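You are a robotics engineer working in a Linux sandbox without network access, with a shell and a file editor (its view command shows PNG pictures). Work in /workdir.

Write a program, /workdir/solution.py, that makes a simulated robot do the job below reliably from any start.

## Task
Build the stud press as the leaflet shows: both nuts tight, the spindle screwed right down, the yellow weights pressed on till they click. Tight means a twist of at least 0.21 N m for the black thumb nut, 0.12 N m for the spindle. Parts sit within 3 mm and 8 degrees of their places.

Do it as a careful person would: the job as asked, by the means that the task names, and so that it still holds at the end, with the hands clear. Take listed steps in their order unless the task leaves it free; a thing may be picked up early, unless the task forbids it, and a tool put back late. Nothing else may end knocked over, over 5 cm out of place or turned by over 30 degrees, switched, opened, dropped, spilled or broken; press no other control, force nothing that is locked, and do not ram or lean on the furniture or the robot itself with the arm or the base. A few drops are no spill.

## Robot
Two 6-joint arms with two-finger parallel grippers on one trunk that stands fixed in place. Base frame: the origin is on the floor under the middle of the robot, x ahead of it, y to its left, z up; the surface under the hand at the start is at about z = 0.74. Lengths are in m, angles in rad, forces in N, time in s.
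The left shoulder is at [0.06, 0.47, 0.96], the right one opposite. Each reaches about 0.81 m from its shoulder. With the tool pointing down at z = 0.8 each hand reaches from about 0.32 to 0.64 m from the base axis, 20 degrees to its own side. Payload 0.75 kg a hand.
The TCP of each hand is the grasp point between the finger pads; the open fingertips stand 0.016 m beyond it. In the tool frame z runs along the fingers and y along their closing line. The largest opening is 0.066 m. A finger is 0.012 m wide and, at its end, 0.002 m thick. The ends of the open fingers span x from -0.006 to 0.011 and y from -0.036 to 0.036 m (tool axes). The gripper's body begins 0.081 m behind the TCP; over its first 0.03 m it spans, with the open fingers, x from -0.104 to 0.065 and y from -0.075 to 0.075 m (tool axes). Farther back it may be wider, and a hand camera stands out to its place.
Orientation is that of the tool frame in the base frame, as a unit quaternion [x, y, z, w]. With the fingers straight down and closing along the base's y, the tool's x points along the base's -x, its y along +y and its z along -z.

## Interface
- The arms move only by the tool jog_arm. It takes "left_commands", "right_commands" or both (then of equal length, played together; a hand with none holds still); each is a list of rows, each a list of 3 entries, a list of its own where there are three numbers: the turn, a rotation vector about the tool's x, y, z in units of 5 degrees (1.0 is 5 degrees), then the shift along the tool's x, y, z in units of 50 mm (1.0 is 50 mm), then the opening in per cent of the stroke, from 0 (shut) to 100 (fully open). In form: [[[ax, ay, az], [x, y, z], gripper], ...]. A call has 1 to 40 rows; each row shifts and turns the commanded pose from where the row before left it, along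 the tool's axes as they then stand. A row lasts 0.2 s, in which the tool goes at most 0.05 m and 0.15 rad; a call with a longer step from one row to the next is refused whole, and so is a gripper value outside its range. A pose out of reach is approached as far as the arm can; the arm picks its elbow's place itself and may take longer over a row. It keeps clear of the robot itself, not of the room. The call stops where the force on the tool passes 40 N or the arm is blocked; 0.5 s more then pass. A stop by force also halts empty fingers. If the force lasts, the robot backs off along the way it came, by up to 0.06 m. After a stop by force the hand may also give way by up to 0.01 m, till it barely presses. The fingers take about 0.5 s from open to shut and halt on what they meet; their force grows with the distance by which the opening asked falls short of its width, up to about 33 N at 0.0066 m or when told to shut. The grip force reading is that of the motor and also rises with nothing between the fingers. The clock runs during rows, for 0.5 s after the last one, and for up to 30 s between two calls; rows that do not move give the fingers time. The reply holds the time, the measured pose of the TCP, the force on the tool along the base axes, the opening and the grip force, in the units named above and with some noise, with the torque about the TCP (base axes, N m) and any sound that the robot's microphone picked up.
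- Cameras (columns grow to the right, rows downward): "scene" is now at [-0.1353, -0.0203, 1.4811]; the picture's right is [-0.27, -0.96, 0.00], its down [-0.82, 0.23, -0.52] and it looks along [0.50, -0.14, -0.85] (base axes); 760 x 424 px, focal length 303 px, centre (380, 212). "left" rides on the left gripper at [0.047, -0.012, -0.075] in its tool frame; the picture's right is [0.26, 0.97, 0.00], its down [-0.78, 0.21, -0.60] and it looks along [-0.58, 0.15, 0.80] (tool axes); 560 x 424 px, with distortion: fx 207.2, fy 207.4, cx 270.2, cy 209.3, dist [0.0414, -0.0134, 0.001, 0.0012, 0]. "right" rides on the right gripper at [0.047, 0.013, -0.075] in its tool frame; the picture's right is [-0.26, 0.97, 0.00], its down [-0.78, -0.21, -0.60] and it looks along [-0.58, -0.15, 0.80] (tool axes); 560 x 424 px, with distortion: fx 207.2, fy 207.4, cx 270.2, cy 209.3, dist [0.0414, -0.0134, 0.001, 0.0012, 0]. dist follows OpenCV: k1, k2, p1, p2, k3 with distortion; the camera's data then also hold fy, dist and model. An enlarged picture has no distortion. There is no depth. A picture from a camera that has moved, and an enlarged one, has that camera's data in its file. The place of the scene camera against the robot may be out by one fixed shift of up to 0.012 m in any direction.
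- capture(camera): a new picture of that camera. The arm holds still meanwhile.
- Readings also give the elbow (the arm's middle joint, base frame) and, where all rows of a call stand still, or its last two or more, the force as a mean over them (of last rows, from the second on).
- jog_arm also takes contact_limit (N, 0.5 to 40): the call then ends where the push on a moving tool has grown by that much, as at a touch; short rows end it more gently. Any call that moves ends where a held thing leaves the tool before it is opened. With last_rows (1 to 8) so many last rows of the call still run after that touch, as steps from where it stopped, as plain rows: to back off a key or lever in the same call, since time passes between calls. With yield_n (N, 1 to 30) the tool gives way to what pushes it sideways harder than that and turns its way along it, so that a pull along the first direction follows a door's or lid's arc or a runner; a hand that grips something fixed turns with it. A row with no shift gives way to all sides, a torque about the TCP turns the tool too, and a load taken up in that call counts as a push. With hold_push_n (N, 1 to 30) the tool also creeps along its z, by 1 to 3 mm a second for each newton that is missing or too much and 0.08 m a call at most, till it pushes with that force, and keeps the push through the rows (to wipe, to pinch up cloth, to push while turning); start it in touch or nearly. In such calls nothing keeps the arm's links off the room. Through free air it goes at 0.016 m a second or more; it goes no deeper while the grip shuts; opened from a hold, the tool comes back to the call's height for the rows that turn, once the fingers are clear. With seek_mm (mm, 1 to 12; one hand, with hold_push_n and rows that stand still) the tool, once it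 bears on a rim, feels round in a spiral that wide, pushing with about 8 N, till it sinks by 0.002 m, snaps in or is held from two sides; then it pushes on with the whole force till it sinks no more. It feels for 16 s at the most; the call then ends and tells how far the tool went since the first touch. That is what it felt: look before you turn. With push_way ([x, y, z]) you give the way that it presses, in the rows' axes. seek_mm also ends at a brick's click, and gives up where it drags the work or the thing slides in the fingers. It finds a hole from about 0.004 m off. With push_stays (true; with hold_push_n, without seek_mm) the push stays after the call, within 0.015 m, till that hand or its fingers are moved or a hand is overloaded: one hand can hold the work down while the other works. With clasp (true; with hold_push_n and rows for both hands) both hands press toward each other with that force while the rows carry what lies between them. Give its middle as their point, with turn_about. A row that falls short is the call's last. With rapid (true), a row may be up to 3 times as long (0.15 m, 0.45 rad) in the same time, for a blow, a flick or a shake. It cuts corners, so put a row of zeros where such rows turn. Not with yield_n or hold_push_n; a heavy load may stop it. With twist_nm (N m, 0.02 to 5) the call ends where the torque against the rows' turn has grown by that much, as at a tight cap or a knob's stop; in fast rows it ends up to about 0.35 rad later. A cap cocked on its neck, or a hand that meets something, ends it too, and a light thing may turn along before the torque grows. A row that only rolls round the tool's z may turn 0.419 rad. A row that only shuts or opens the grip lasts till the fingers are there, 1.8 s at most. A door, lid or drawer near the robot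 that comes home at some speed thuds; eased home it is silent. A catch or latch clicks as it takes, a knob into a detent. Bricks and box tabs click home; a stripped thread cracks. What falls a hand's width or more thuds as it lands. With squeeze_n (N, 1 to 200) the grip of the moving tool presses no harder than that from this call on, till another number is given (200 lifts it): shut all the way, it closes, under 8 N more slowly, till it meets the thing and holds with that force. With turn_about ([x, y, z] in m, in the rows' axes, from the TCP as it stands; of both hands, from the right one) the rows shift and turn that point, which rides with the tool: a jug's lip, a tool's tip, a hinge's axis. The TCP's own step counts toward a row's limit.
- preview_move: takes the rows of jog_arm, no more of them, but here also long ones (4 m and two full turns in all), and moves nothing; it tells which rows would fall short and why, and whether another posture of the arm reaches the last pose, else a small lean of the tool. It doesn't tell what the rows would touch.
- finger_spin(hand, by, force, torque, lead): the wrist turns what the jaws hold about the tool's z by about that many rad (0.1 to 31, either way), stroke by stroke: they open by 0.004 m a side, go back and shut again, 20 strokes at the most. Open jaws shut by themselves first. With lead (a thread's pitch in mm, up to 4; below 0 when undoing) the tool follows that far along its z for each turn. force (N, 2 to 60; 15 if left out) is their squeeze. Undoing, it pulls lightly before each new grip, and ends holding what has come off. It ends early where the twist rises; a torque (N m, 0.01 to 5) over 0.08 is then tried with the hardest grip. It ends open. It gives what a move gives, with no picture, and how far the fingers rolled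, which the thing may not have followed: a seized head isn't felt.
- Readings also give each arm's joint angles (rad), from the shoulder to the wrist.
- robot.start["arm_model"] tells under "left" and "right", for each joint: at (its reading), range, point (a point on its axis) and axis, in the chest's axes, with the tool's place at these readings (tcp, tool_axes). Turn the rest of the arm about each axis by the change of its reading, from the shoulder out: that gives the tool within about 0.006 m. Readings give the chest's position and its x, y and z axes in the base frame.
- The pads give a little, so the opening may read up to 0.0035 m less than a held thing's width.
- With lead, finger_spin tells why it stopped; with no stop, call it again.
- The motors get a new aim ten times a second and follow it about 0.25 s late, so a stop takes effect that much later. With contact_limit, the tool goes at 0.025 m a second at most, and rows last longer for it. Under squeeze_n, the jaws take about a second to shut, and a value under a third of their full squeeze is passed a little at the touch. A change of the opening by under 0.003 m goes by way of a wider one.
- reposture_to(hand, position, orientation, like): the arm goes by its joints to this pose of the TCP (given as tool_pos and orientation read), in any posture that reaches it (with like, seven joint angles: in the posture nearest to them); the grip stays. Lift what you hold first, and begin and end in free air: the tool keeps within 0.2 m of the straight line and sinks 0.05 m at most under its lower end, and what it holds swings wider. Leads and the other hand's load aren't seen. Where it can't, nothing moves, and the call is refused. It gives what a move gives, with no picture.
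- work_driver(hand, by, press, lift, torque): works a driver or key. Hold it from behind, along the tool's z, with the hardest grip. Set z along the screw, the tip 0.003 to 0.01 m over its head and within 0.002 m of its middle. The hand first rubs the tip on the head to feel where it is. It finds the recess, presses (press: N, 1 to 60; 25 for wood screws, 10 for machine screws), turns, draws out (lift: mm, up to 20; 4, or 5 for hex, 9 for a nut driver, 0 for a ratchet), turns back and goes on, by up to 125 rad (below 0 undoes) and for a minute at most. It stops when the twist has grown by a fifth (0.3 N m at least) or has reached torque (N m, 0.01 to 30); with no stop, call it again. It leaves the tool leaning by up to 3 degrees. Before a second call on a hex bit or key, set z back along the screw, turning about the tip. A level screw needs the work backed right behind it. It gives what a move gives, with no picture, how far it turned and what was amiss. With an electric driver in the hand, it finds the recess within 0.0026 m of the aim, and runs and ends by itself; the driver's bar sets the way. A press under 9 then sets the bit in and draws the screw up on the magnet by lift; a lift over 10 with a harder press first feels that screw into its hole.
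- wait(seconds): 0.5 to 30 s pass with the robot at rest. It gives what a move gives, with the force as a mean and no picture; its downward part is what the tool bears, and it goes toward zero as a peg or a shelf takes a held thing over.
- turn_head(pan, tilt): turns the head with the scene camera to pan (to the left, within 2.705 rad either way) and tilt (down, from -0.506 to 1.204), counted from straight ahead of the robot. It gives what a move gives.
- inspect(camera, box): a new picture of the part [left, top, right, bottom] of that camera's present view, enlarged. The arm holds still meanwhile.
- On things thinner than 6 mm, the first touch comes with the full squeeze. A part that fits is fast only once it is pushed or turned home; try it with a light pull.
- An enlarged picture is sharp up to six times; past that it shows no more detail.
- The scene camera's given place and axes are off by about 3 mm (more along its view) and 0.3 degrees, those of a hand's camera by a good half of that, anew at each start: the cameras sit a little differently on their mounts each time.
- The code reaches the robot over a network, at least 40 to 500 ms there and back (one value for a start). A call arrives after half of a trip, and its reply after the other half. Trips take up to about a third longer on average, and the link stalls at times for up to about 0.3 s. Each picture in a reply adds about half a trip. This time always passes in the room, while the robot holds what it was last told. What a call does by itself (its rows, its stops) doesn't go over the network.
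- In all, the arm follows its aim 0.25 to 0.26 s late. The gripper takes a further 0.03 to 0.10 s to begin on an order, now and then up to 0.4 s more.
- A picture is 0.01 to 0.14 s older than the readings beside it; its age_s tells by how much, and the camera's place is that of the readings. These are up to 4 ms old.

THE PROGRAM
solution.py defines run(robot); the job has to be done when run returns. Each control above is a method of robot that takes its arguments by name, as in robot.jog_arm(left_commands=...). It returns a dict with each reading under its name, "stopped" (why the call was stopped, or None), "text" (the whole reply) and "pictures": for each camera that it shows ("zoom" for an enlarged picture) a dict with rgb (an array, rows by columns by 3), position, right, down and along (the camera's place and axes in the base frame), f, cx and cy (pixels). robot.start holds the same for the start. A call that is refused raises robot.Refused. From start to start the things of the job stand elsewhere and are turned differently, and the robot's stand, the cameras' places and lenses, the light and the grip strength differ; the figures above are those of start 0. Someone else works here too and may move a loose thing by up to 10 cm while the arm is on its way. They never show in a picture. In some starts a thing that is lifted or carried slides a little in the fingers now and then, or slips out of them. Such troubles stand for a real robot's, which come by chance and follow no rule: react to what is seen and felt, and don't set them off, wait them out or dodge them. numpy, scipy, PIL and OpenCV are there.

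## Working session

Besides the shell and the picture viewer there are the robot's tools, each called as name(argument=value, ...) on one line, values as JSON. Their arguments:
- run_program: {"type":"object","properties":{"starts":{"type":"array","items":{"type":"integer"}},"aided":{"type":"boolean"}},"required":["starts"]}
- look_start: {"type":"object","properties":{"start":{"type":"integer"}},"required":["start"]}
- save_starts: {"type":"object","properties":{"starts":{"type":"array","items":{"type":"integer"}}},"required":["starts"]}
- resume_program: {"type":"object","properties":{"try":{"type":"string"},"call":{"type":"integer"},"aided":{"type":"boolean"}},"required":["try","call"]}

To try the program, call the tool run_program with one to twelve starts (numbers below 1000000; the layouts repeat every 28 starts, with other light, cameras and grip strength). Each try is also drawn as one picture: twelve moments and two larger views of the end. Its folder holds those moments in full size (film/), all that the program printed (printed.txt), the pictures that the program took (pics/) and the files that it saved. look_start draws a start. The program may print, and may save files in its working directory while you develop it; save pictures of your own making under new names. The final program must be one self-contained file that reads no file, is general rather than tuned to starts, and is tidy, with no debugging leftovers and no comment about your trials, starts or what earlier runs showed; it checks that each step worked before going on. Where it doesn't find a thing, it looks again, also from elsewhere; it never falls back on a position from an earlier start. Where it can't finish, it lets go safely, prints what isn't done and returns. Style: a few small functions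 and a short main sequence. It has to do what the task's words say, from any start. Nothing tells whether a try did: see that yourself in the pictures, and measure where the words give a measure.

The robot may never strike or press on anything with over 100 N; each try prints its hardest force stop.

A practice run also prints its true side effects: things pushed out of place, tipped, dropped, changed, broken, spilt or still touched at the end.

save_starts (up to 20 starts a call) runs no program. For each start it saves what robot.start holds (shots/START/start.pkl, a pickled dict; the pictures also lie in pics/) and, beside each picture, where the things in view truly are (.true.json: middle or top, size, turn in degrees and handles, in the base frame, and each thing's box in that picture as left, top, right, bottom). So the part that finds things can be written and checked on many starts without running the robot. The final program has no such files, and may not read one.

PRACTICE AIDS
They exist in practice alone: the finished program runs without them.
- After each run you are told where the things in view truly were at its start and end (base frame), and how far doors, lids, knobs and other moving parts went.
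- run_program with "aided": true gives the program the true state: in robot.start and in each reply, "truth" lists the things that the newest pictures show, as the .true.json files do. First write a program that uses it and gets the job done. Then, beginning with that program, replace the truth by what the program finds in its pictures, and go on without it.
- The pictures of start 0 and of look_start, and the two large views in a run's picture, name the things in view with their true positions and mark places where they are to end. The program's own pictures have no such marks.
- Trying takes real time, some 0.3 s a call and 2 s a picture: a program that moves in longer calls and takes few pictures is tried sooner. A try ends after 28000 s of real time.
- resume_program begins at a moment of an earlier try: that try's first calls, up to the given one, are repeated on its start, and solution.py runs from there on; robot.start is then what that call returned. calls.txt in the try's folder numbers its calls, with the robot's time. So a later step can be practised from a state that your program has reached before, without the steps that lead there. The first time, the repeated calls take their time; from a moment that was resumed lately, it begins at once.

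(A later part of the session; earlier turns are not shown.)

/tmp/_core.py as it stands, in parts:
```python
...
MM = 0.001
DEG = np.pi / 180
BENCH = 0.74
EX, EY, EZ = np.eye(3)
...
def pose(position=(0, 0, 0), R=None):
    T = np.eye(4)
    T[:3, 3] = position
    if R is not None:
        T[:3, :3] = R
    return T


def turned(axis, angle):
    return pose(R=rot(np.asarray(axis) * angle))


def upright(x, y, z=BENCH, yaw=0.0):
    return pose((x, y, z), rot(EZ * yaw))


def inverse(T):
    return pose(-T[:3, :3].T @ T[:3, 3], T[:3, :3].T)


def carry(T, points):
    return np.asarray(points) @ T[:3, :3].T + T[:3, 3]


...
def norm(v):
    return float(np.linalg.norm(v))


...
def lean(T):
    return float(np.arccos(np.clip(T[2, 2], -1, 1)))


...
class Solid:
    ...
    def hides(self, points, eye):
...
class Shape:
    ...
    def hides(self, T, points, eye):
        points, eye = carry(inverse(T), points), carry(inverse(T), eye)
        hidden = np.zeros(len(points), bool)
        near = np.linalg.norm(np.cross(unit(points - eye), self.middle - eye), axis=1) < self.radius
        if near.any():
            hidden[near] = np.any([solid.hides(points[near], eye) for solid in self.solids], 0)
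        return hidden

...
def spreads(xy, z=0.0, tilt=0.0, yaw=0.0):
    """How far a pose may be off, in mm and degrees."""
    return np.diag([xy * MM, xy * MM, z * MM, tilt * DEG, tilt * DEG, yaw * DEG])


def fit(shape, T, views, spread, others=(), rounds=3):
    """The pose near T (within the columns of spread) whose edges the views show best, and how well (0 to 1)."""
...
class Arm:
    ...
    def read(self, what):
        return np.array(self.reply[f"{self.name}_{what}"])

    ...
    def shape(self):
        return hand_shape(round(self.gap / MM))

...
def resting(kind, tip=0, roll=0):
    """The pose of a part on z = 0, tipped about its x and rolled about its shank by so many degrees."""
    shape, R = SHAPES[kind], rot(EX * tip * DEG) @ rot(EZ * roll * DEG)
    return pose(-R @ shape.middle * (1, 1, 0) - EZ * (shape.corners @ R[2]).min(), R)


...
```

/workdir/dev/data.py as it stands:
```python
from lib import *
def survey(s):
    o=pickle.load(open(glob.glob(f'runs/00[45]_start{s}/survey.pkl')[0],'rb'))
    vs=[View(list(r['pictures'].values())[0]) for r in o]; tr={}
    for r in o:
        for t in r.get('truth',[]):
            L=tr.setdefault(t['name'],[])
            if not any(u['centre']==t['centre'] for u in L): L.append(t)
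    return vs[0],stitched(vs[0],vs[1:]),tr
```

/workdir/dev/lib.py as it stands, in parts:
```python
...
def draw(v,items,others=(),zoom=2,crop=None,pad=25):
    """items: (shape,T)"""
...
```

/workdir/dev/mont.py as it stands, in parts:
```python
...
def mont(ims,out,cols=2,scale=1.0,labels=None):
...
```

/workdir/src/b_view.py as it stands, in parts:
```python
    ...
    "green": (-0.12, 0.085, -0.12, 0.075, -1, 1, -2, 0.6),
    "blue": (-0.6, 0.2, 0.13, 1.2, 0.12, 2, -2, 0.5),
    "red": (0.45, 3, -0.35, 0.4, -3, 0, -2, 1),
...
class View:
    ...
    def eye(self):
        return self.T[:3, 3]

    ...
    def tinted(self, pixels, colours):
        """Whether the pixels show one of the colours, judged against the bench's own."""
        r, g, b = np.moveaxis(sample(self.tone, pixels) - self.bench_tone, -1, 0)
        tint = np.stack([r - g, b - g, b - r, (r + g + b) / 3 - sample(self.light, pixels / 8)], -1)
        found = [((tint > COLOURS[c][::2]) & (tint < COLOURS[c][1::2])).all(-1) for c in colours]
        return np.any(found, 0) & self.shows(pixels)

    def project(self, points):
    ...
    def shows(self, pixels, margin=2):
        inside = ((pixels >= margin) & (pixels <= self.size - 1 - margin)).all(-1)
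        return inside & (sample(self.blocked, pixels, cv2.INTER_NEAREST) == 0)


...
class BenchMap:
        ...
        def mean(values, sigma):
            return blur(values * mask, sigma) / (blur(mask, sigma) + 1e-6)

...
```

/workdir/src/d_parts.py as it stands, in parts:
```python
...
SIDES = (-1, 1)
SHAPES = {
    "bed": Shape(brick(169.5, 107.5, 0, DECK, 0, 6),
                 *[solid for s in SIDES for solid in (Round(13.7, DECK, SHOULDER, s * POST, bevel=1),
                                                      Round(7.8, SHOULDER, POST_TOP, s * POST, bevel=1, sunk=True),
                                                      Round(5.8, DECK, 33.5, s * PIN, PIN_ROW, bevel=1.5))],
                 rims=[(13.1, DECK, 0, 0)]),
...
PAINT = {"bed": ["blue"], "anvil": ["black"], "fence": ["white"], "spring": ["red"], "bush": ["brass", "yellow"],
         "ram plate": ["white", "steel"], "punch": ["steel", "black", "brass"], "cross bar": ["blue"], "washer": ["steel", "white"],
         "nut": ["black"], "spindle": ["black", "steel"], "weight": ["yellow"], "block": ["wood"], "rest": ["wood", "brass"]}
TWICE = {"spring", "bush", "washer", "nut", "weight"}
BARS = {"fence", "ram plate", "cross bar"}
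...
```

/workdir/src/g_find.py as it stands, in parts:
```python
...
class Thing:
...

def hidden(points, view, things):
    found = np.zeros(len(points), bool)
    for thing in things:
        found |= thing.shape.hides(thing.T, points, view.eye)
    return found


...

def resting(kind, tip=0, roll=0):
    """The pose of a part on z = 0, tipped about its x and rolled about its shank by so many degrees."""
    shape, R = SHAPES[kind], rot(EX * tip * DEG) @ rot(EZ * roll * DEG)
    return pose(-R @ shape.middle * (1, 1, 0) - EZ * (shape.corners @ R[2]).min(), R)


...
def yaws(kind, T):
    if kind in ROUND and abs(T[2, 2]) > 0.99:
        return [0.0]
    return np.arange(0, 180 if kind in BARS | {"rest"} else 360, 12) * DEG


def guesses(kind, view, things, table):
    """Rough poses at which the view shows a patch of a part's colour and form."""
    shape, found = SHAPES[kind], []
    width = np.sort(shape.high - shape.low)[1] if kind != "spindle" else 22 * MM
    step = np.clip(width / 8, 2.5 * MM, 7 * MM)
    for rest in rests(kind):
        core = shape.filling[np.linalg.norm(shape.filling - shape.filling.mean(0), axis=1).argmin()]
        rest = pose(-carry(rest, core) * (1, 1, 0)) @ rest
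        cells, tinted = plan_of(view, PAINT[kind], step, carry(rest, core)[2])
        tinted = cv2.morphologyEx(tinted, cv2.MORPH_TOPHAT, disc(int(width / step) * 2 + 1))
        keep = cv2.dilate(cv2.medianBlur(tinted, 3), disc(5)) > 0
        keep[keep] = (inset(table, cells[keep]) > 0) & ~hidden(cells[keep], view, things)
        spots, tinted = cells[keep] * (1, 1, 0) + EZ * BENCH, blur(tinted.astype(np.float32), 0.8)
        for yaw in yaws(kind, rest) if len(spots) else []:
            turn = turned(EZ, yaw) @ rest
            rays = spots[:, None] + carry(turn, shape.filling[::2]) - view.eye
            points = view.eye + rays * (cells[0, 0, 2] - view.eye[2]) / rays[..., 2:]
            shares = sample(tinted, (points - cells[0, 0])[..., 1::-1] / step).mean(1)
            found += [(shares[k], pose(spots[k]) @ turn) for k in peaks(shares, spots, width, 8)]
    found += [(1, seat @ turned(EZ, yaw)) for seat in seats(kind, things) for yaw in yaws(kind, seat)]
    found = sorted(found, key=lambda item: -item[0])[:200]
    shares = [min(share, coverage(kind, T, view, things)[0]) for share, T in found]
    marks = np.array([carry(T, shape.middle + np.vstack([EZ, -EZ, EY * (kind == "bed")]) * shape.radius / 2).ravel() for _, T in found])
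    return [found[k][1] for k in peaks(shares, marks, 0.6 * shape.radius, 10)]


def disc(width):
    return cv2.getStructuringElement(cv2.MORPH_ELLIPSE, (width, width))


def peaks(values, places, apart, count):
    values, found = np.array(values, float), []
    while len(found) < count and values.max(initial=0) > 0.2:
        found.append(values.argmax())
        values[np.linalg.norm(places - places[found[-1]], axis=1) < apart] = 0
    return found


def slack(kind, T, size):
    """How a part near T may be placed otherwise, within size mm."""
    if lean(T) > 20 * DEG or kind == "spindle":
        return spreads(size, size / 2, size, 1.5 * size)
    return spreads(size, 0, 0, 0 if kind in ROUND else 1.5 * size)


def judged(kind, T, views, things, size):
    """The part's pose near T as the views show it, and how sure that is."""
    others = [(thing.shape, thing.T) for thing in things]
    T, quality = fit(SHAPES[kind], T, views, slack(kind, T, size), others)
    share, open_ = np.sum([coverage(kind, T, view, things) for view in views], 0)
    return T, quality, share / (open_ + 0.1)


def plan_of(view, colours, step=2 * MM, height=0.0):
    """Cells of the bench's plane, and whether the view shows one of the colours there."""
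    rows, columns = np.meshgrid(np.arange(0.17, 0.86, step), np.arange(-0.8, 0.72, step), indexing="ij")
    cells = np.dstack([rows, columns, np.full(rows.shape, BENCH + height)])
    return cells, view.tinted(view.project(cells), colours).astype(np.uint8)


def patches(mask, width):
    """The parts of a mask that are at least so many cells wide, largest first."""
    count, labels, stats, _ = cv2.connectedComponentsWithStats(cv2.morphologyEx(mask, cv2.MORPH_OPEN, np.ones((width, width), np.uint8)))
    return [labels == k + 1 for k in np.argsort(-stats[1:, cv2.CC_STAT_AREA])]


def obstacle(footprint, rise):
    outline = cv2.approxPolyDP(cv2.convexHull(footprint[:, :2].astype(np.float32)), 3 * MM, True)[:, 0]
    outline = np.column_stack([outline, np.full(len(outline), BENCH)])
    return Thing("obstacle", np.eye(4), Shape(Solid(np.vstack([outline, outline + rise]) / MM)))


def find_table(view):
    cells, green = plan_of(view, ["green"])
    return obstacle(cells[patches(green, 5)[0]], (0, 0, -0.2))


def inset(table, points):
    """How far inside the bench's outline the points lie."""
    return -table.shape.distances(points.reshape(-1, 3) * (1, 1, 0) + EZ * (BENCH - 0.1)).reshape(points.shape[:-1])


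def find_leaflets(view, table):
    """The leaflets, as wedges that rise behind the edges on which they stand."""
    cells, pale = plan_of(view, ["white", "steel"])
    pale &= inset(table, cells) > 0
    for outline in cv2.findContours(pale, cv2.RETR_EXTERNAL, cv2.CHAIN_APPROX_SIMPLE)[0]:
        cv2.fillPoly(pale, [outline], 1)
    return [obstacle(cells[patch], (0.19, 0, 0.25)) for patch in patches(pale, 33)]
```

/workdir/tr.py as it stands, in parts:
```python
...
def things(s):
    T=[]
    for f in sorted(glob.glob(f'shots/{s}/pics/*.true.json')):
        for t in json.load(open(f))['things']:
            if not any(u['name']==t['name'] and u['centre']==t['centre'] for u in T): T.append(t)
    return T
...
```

View /workdir/pics/m.png

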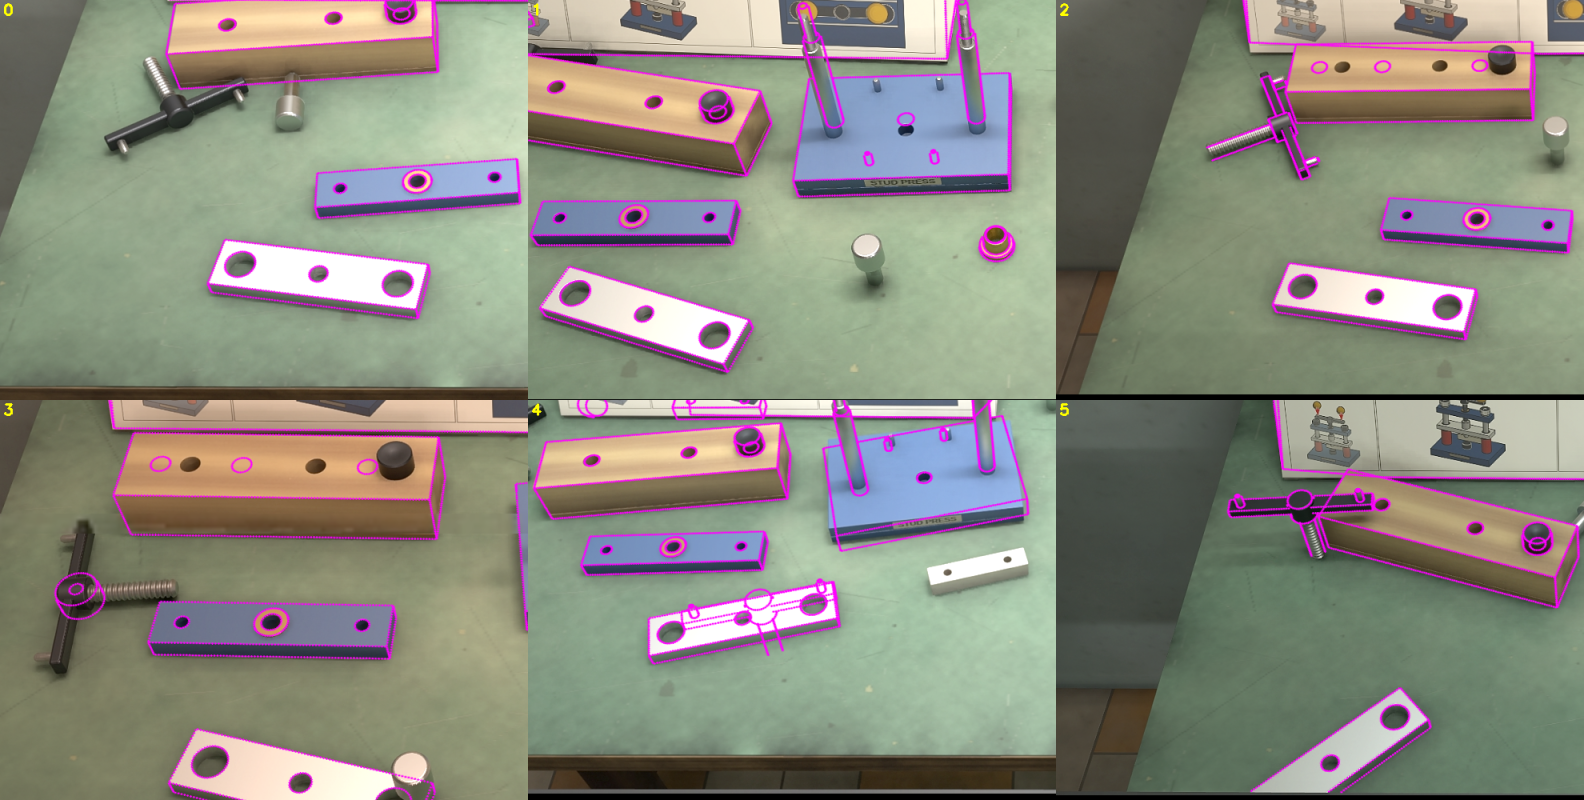

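```bash
cd /workdir; python3 - <<'E'
p='src/g_find.py'; s=open(p).read()
a=s.index('def hidden'); b=s.index('def resting')
s=s[:a]+'''def taken(points, view, things):
    """Whether known things hide the points, or lie behind them and explain the colour there."""
    found = np.zeros(len(points), bool)
    rays = points - view.eye
    behind = view.eye + rays * (BENCH - view.eye[2]) / np.minimum(rays[:, 2:], -0.01)
    for thing in things:
        inside = thing.shape.hides(thing.T, behind, view.eye)
        if inside.any() and thing.kind in PAINT:
            inside[inside] = (thing.shape.hides(thing.T, points[inside], view.eye)
                              | view.tinted(view.project(points[inside]), PAINT[thing.kind]))
        found |= inside
    return found


def coverage(kind, T, view, things):
    """The shares of a part at T that the view shows in its colour, and that it can show at all."""
    points = carry(T, SHAPES[kind].filling)
    pixels = view.project(points)
    free = view.shows(pixels) & ~taken(points, view, things)
    return (view.tinted(pixels, PAINT[kind]) & free).mean(), free.mean()


'''+s[b:]
s=s.replace('''        tinted = cv2.morphologyEx(tinted, cv2.MORPH_TOPHAT, disc(int(width / step) * 2 + 1))
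        keep = cv2.dilate(cv2.medianBlur(tinted, 3), disc(5)) > 0
        keep[keep] = (inset(table, cells[keep]) > 0) & ~hidden(cells[keep], view, things)
''','''        tinted = cv2.morphologyEx(tinted, cv2.MORPH_TOPHAT, disc(int(width / step) * 2 + 1))
        tinted[tinted > 0] = ~taken(cells[tinted > 0], view, things)
        keep = (cv2.dilate(cv2.medianBlur(tinted, 3), disc(5)) > 0) & (inset(table, cells) > 8 * MM)
''')
s=s.replace('''    found = sorted(found, key=lambda item: -item[0])[:200]
    shares = [min(share, coverage(kind, T, view, things)[0]) for share, T in found]
    marks = np.array([carry(T, shape.middle + np.vstack([EZ, -EZ, EY * (kind == "bed")]) * shape.radius / 2).ravel() for _, T in found])
    return [found[k][1] for k in peaks(shares, marks, 0.6 * shape.radius, 10)]
''','''    marks = np.array([carry(T, shape.middle + np.outer(SIDES, EZ) * shape.radius / 2).ravel() for _, T in found])
    return [found[k][1] for k in peaks([share for share, _ in found], marks, 0.5 * shape.radius, 20)]
''')
a=s.index('def judged'); b=s.index('def plan_of')
s=s[:a]+'''def judged(kind, T, views, things, size, rounds=3):
    """How sure it is that the views show the part near T, and its pose there."""
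    others = [(thing.shape, thing.T) for thing in things]
    T, quality = fit(SHAPES[kind], T, views, slack(kind, T, size), others, rounds)
    share, free = np.sum([coverage(kind, T, view, things) for view in views], 0)
    return quality * min(1, share / (0.7 * free + 0.1)), T


def best(findings, count):
    return sorted(findings, key=lambda finding: -finding[0])[:count]


def find(kind, views, things, table):
    """The surest pose of a part of this kind that the first view shows, with how sure it is."""
    found = [judged(kind, T, views, things, 8, 2) for T in guesses(kind, views[0], things, table)]
    middle = pose(SHAPES[kind].middle)
    flips = [np.eye(4)] + [middle @ turned(EZ, np.pi) @ inverse(middle)] * (kind in ("bed", "block"))
    found = [judged(kind, T @ flip, views, things, 5) for _, T in best(found, 4) for flip in flips]
    return best(found + [(0, None)], 1)[0]


'''+s[b:]
s=s.replace('''    return np.arange(0, 180 if kind in BARS | {"rest"} else 360, 12) * DEG''','''    return np.arange(0, 360 if lean(T) > 0.1 else 180, 10) * DEG''')
open(p,'w').write(s)
p='src/d_parts.py'; s=open(p).read()
s=s.replace('''"punch": ["steel", "black", "brass"]''','''"punch": ["steel", "black", "white", "shade"]''').replace('"spindle": ["black", "steel"]','"spindle": ["black", "steel"]')
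open(p,'w').write(s)
p='src/b_view.py'; s=open(p).read()
s=s.replace('''    "blue": (''','''    "shade": (-0.12, 0.2, -0.12, 0.2, -1, 1, -2, -0.22),
    "blue": (''')
open(p,'w').write(s)
E
cat > dev/t_find.py <<'E'
from data import *
NAMES={'bed':'press bed','anvil':'black anvil die','fence':'white fence bar','ram plate':'ram plate','punch':'steel punch die','cross bar':'blue cross bar','spring':'red rubber spring','bush':'brass guide bush','washer':'thick washer','nut':'black thumb nut','spindle':'spindle','weight':'yellow fly weight','rest':'washer rest'}
ims=[]
for s in map(int,sys.argv[1:]):
    w,v,tr=survey(s); t0=time.time(); off=None
    table=find_table(w); things=find_leaflets(v,table); line=f'start {s} leaf {len(things)}'
    for kind in ['bed','block','cross bar','ram plate','rest','spring','weight','fence','anvil','spindle','nut','bush','washer','punch']:
        line+=f' |{kind[:4]}'
        for n in range(1+(kind in TWICE)):
            q,T=find(kind,[v],things,table)
            if T is None: line+=' none'; continue
            m=carry(T,SHAPES[kind].middle)
            if off is None: off=np.array(tr['press bed'][0]['centre'])-m
            d=min([norm((np.array(t['centre'])-m-off)[:2]) for t in tr.get(NAMES.get(kind),[])],default=0)/MM
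            if q>0.25: things.append(Thing(kind,T))
            line+=f" {q*100:.0f}"+(f"!{d:.0f}" if d>4 and kind!='weight' else '')
    print(line,f'{time.time()-t0:.0f}s')
    c=v.project(np.array([.45,.25,BENCH])).astype(int); im=np.pad(draw(v,[(t.shape,t.T) for t in things],zoom=1),((300,300),(300,300),(0,0)))
    ims.append(im[c[1]+300-200:c[1]+300+300,c[0]+300-330:c[0]+300+330].copy())
mont(ims,'pics/m.png',3,0.8,sys.argv[1:])
E
./py dev/t_find.py 0 1 2 3 4 5 6 > /tmp/o1 2>&1 & ./py dev/t_find.py 7 8 9 10 11 12 13 >/tmp/o2 2>&1; wait; tail -n 12 /tmp/o1 /tmp/o2
```

```text
==> /tmp/o1 <==
start 0 leaf 3 |bed 37 |bloc 44 |cros 55!12 |ram  58!12 |rest 63 |spri 46!12 46!13 |weig 48 41 |fenc 42!13 |anvi 42!13 |spin 13!898 |nut 47!11 41!12 |bush 53!11 48!13 |wash 48!11 48!12 |punc 36!85 23s
start 1 leaf 2 |bed 47 |bloc 60 |cros 61 |ram  62 |rest 53 |spri 62 60 |weig 49 49 |fenc 58 |anvi 63 |spin 16!727 |nut 55 47 |bush 61 28!555 |wash 64 62 |punc 28!529 25s
start 2 leaf 2 |bed 53 |bloc 55 |cros 61 |ram  60 |rest 62 |spri 55 52 |weig 53 51 |fenc 60 |anvi 51 |spin 50 |nut 46 44 |bush 58 52 |wash 51 51 |punc 30!675 22s
start 3 leaf 2 |bed 47 |bloc 56 |cros 64 |ram  65 |rest 65 |spri 63 53 |weig 56 55 |fenc 69 |anvi 57 |spin 48 |nut 55 53 |bush 59 47 |wash 66 61 |punc 31!719 23s
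start 4 leaf 3 |bed 37 |bloc 51 |cros 52 |ram  42 |rest 70 |spri 56 51 |weig 55 43 |fenc 30 |anvi 49 |spin 18!99 |nut 46 45 |bush 50 49 |wash 50 50 |punc 35!532 23s
start 5 leaf 2 |bed 60 |bloc 38 |cros 62 |ram  80 |rest 58 |spri 54 53 |weig 62 56 |fenc 54 |anvi 26!358 |spin 55 |nut 59 8!420 |bush 56 53 |wash 60 53 |punc 34!633 20s
start 6 leaf 2 |bed 44 |bloc 51 |cros 59 |ram  49 |rest 70 |spri 59 54 |weig 52 48 |fenc 37 |anvi 47 |spin 30!39 |nut 49 45 |bush 54 51 |wash 50 49 |punc 25!731 22s

==> /tmp/o2 <==
start 7 leaf 2 |bed 58 |bloc 63 |cros 59 |ram  68 |rest 62 |spri 59 54 |weig 53 52 |fenc 77 |anvi 58 |spin 28 |nut 53 45 |bush 60 51 |wash 68 67 |punc 32!715 21s
start 8 leaf 3 |bed 63 |bloc 59 |cros 63 |ram  69 |rest 66 |spri 55 53 |weig 55 51 |fenc 50 |anvi 59 |spin 39 |nut 53 49 |bush 26!139 19!304 |wash 58 56 |punc 37!534 26s
start 9 leaf 2 |bed 49 |bloc 54 |cros 63 |ram  60 |rest 67 |spri 57 54 |weig 68 57 |fenc 56 |anvi 52 |spin 37 |nut 50 49 |bush 21!99 21!99 |wash 51 50 |punc 31!733 26s
start 10 leaf 3 |bed 57 |bloc 58 |cros 58 |ram  64 |rest 57 |spri 55 45 |weig 53 52 |fenc 54 |anvi 48 |spin 37 |nut 48 47 |bush 56 52 |wash 48 47 |punc 30!718 24s
start 11 leaf 3 |bed 47 |bloc 54 |cros 59 |ram  52 |rest 76 |spri 62 61 |weig 62 57 |fenc 66 |anvi 64 |spin 18!1061 |nut 53 46 |bush 55 26!316 |wash 67 63 |punc 40!280 22s
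start 12 leaf 3 |bed 59 |bloc 56 |cros 67 |ram  68 |rest 54 |spri 54 53 |weig 57 53 |fenc 49 |anvi 60 |spin 53!7 |nut 58 56 |bush 55 66 |wash 68 57 |punc 31!749 23s
start 13 leaf 2 |bed 59 |bloc 51 |cros 60 |ram  65 |rest 66 |spri 48 48 |weig 49 47 |fenc 59 |anvi 52 |spin 30!19 |nut 51 47 |bush 23!146 23!146 |wash 56 56 |punc 30!702 19s
```

```bash
cd /workdir; cat > /tmp/a.py <<'E'
from data import *
ims=[]
for s in range(14):
    w,v,tr=survey(s)
    if 'steel punch die' not in tr: continue
    t=tr['steel punch die'][0]; c=np.array(t['centre'])
    b=tr['blue cross bar'][0]; T,_=fit(SHAPES['cross bar'],upright(*b['centre'][:2],BENCH,b['yaw']*DEG),[v],spreads(16,0,0,2)); off=(T[:3,3]-b['centre'])*(1,1,0)
    c=c+off
    if t['tilt']<10: R=[judged('punch',upright(c[0],c[1],t['foot_top_z'][0]),[v],[],5)]
    else: R=[judged('punch',upright(c[0],c[1],BENCH,y)@resting('punch',t['tilt']),[v],[],5) for y in np.arange(0,6.28,.3)]
    q,T=best(R,1)[0]; print(s,t['tilt'],t['foot_top_z'],round(q,2),coverage('punch',T,v,[]))
    p=v.project(c).astype(int); im=np.pad(v.rgb,((70,70),(70,70),(0,0)))[p[1]:p[1]+140,p[0]:p[0]+140]
    ims.append(cv2.resize(im,None,fx=1.5,fy=1.5,interpolation=cv2.INTER_CUBIC)); ims.append(draw(v,[(SHAPES['punch'],T)],zoom=2,crop=(210,210)))
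mont(ims,'pics/m.png',8,1)
E
./py /tmp/a.py 2>&1 | tail -20
```

```text
0 90 [0.738, 0.764] 0.39 (np.float64(0.7608695652173914), np.float64(1.0))
1 0 [0.74, 0.789] 0.57 (np.float64(1.0), np.float64(1.0))
2 0 [0.74, 0.789] 0.48 (np.float64(0.7608695652173914), np.float64(1.0))
3 0 [0.752, 0.802] 0.51 (np.float64(1.0), np.float64(1.0))
4 0 [0.74, 0.789] 0.46 (np.float64(0.9130434782608695), np.float64(1.0))
5 90 [0.738, 0.764] 0.44 (np.float64(0.782608695652174), np.float64(1.0))
6 0 [0.74, 0.789] 0.48 (np.float64(1.0), np.float64(1.0))
7 0 [0.74, 0.789] 0.38 (np.float64(0.6739130434782609), np.float64(1.0))
8 0 [0.74, 0.789] 0.44 (np.float64(1.0), np.float64(1.0))
9 0 [0.74, 0.789] 0.45 (np.float64(0.8478260869565217), np.float64(1.0))
10 0 [0.74, 0.789] 0.48 (np.float64(1.0), np.float64(1.0))
11 0 [0.74, 0.789] 0.55 (np.float64(0.9565217391304348), np.float64(1.0))
12 0 [0.74, 0.789] 0.42 (np.float64(0.6956521739130435), np.float64(1.0))
13 90 [0.736, 0.766] 0.38 (np.float64(0.782608695652174), np.float64(1.0))
```

View /workdir/pics/m.png

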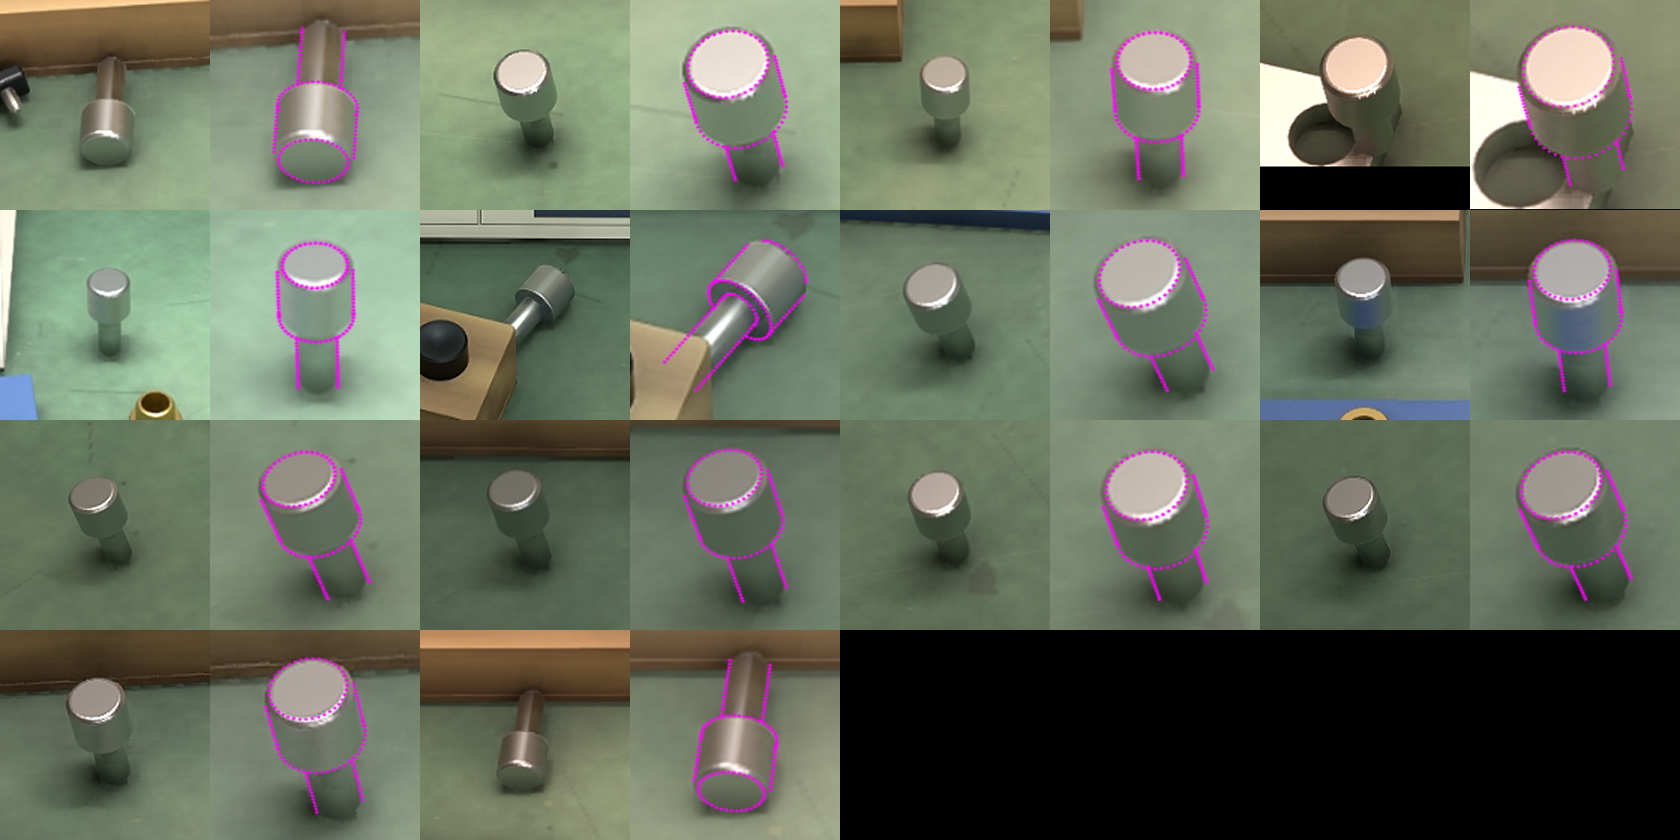

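```bash
cd /workdir; python3 - <<'E'
p='src/g_find.py'; s=open(p).read()
s=s.replace('''        keep = (cv2.dilate(cv2.medianBlur(tinted, 3), disc(5)) > 0) & (inset(table, cells) > 8 * MM)
''','''        solid = cv2.medianBlur(tinted & ~plan_of(view, ["green"], step, cells[0, 0, 2] - BENCH)[1], 5)
        keep = (cv2.dilate(solid & (inset(table, cells) > 10 * MM), disc(7)) > 0)
''')
s=s.replace("peaks(shares, spots, width, 8)","peaks(shares, spots, width, 15)").replace("0.5 * shape.radius, 20)]","0.7 * shape.radius, 25)]")
s=s.replace('''    count, labels, stats, _ = cv2.connectedComponentsWithStats(cv2.morphologyEx(mask, cv2.MORPH_OPEN, np.ones((width, width), np.uint8)))''','''    _, labels, stats, _ = cv2.connectedComponentsWithStats(cv2.morphologyEx(mask, cv2.MORPH_OPEN, disc(width)))''')
s=s.replace("patches(pale, 33)","patches(pale, 37)")
s+='''

def find_clutter(view, things, table, width):
    """Whatever else stands on the bench and is wider than width."""
    cells, green = plan_of(view, ["green"])
    other = (green == 0) & (inset(table, cells) > 4 * MM) & view.shows(view.project(cells))
    other[other] = ~np.any([thing.shape.hides(thing.T, cells[other], view.eye) for thing in things], 0)
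    other = cv2.medianBlur(other.astype(np.uint8), 5)
    return [obstacle(cells[cv2.dilate(patch.astype(np.uint8), disc(3)) > 0], (0, 0, 0.035)) for patch in patches(other, int(width / (2 * MM)) | 1)]
'''
open(p,'w').write(s)
p='dev/t_find.py'; s=open(p).read()
s=s.replace("        line+=f' |{kind[:4]}'\n","        line+=f' |{kind[:4]}'\n        if kind=='fence': things+=find_clutter(v,things,table,36*MM)\n")
s=s.replace("    print(line,","    n=len(things); things+=find_clutter(v,things,table,14*MM); line+=f' clutter {len(things)-n}'\n    print(line,")
s=s.replace("ims.append(im[c[1]+300-200:c[1]+300+300,c[0]+300-330:c[0]+300+330].copy())","ims.append(im[300:-300,400:-300].copy())").replace("mont(ims,'pics/m.png',3,0.8,sys.argv[1:])","mont(ims,f'pics/m{sys.argv[1]}.png',2,0.45,sys.argv[1:])")
open(p,'w').write(s)
E
./py dev/t_find.py 0 1 2 3 4 5 6 > /tmp/o1 2>&1 & ./py dev/t_find.py 7 8 9 10 11 12 13 >/tmp/o2 2>&1; wait; tail -n 12 /tmp/o1 /tmp/o2
```

```text
==> /tmp/o1 <==
start 0 leaf 3 |bed 37 |bloc 44 |cros 55!12 |ram  58!12 |rest 63 |spri 46!12 46!13 |weig 48 41 |fenc 42!13 |anvi 42!13 |spin 44!14 |nut 47!11 41!12 |bush 53!11 48!13 |wash 48!11 48!12 |punc 37!14 clutter 9 24s
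start 1 leaf 2 |bed 47 |bloc 60 |cros 61 |ram  62 |rest 53 |spri 62 60 |weig 49 49 |fenc 58 |anvi 63 |spin 16!727 |nut 55 47 |bush 61 56 |wash 64 62 |punc 17!459 clutter 6 24s
start 2 leaf 2 |bed 53 |bloc 55 |cros 61 |ram  60 |rest 62 |spri 55 52 |weig 53 51 |fenc 60 |anvi 53 |spin 50 |nut 46 44 |bush 58 52 |wash 51 51 |punc 48 clutter 6 23s
start 3 leaf 3 |bed 47 |bloc 56 |cros 64 |ram  65 |rest 65 |spri 63 53 |weig 56 55 |fenc 69 |anvi 57 |spin 48 |nut 55 53 |bush 59 47 |wash 66 61 |punc 22!558 clutter 8 24s
start 4 leaf 3 |bed 37 |bloc 51 |cros 52 |ram  42 |rest 70 |spri 56 51 |weig 55 43 |fenc 36!408 |anvi 49 |spin 29!95 |nut 46 45 |bush 50 49 |wash 50 50 |punc 36!506 clutter 6 27s
start 5 leaf 2 |bed 60 |bloc 38 |cros 62 |ram  80 |rest 58 |spri 54 53 |weig 62 56 |fenc 54 |anvi 26!358 |spin 55 |nut 59 none |bush 56 53 |wash 60 53 |punc 33!4 clutter 4 25s
start 6 leaf 2 |bed 44 |bloc 51 |cros 59 |ram  49 |rest 70 |spri 59 54 |weig 52 48 |fenc 37 |anvi 46 |spin 30!39 |nut 49 45 |bush 54 51 |wash 50 49 |punc 48 clutter 6 27s

==> /tmp/o2 <==
start 7 leaf 2 |bed 58 |bloc 63 |cros 59 |ram  68 |rest 62 |spri 59 54 |weig 53 52 |fenc 77 |anvi 58 |spin 28 |nut 53 45 |bush 60 51 |wash 68 67 |punc 38 clutter 4 21s
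start 8 leaf 2 |bed 63 |bloc 59 |cros 63 |ram  69 |rest 66 |spri 55 53 |weig 55 51 |fenc 50 |anvi 58 |spin 39 |nut 53 49 |bush 54 53 |wash 58 56 |punc 37!534 clutter 6 23s
start 9 leaf 2 |bed 49 |bloc 54 |cros 63 |ram  60 |rest 67 |spri 57 54 |weig 68 57 |fenc 56 |anvi 52 |spin 37 |nut 50 49 |bush 50 50 |wash 51 50 |punc 45 clutter 4 25s
start 10 leaf 3 |bed 57 |bloc 58 |cros 58 |ram  64 |rest 57 |spri 55 45 |weig 53 52 |fenc 54 |anvi 48 |spin 37 |nut 48 47 |bush 56 52 |wash 48 47 |punc 18!614 clutter 7 25s
start 11 leaf 3 |bed 47 |bloc 54 |cros 59 |ram  52 |rest 76 |spri 62 61 |weig 62 57 |fenc 66 |anvi 64 |spin 18!714 |nut 53 46 |bush 63 55 |wash 67 63 |punc 51!270 clutter 9 27s
start 12 leaf 2 |bed 59 |bloc 56 |cros 67 |ram  68 |rest 54 |spri 54 53 |weig 57 53 |fenc 49 |anvi 60 |spin 53!7 |nut 58 56 |bush 66 55 |wash 68 57 |punc 25!479 clutter 5 28s
start 13 leaf 2 |bed 59 |bloc 51 |cros 60 |ram  65 |rest 66 |spri 48 48 |weig 49 47 |fenc 59 |anvi 52 |spin 16!65 |nut 51 47 |bush 59 51 |wash 56 56 |punc 38!175 clutter 5 26s
```

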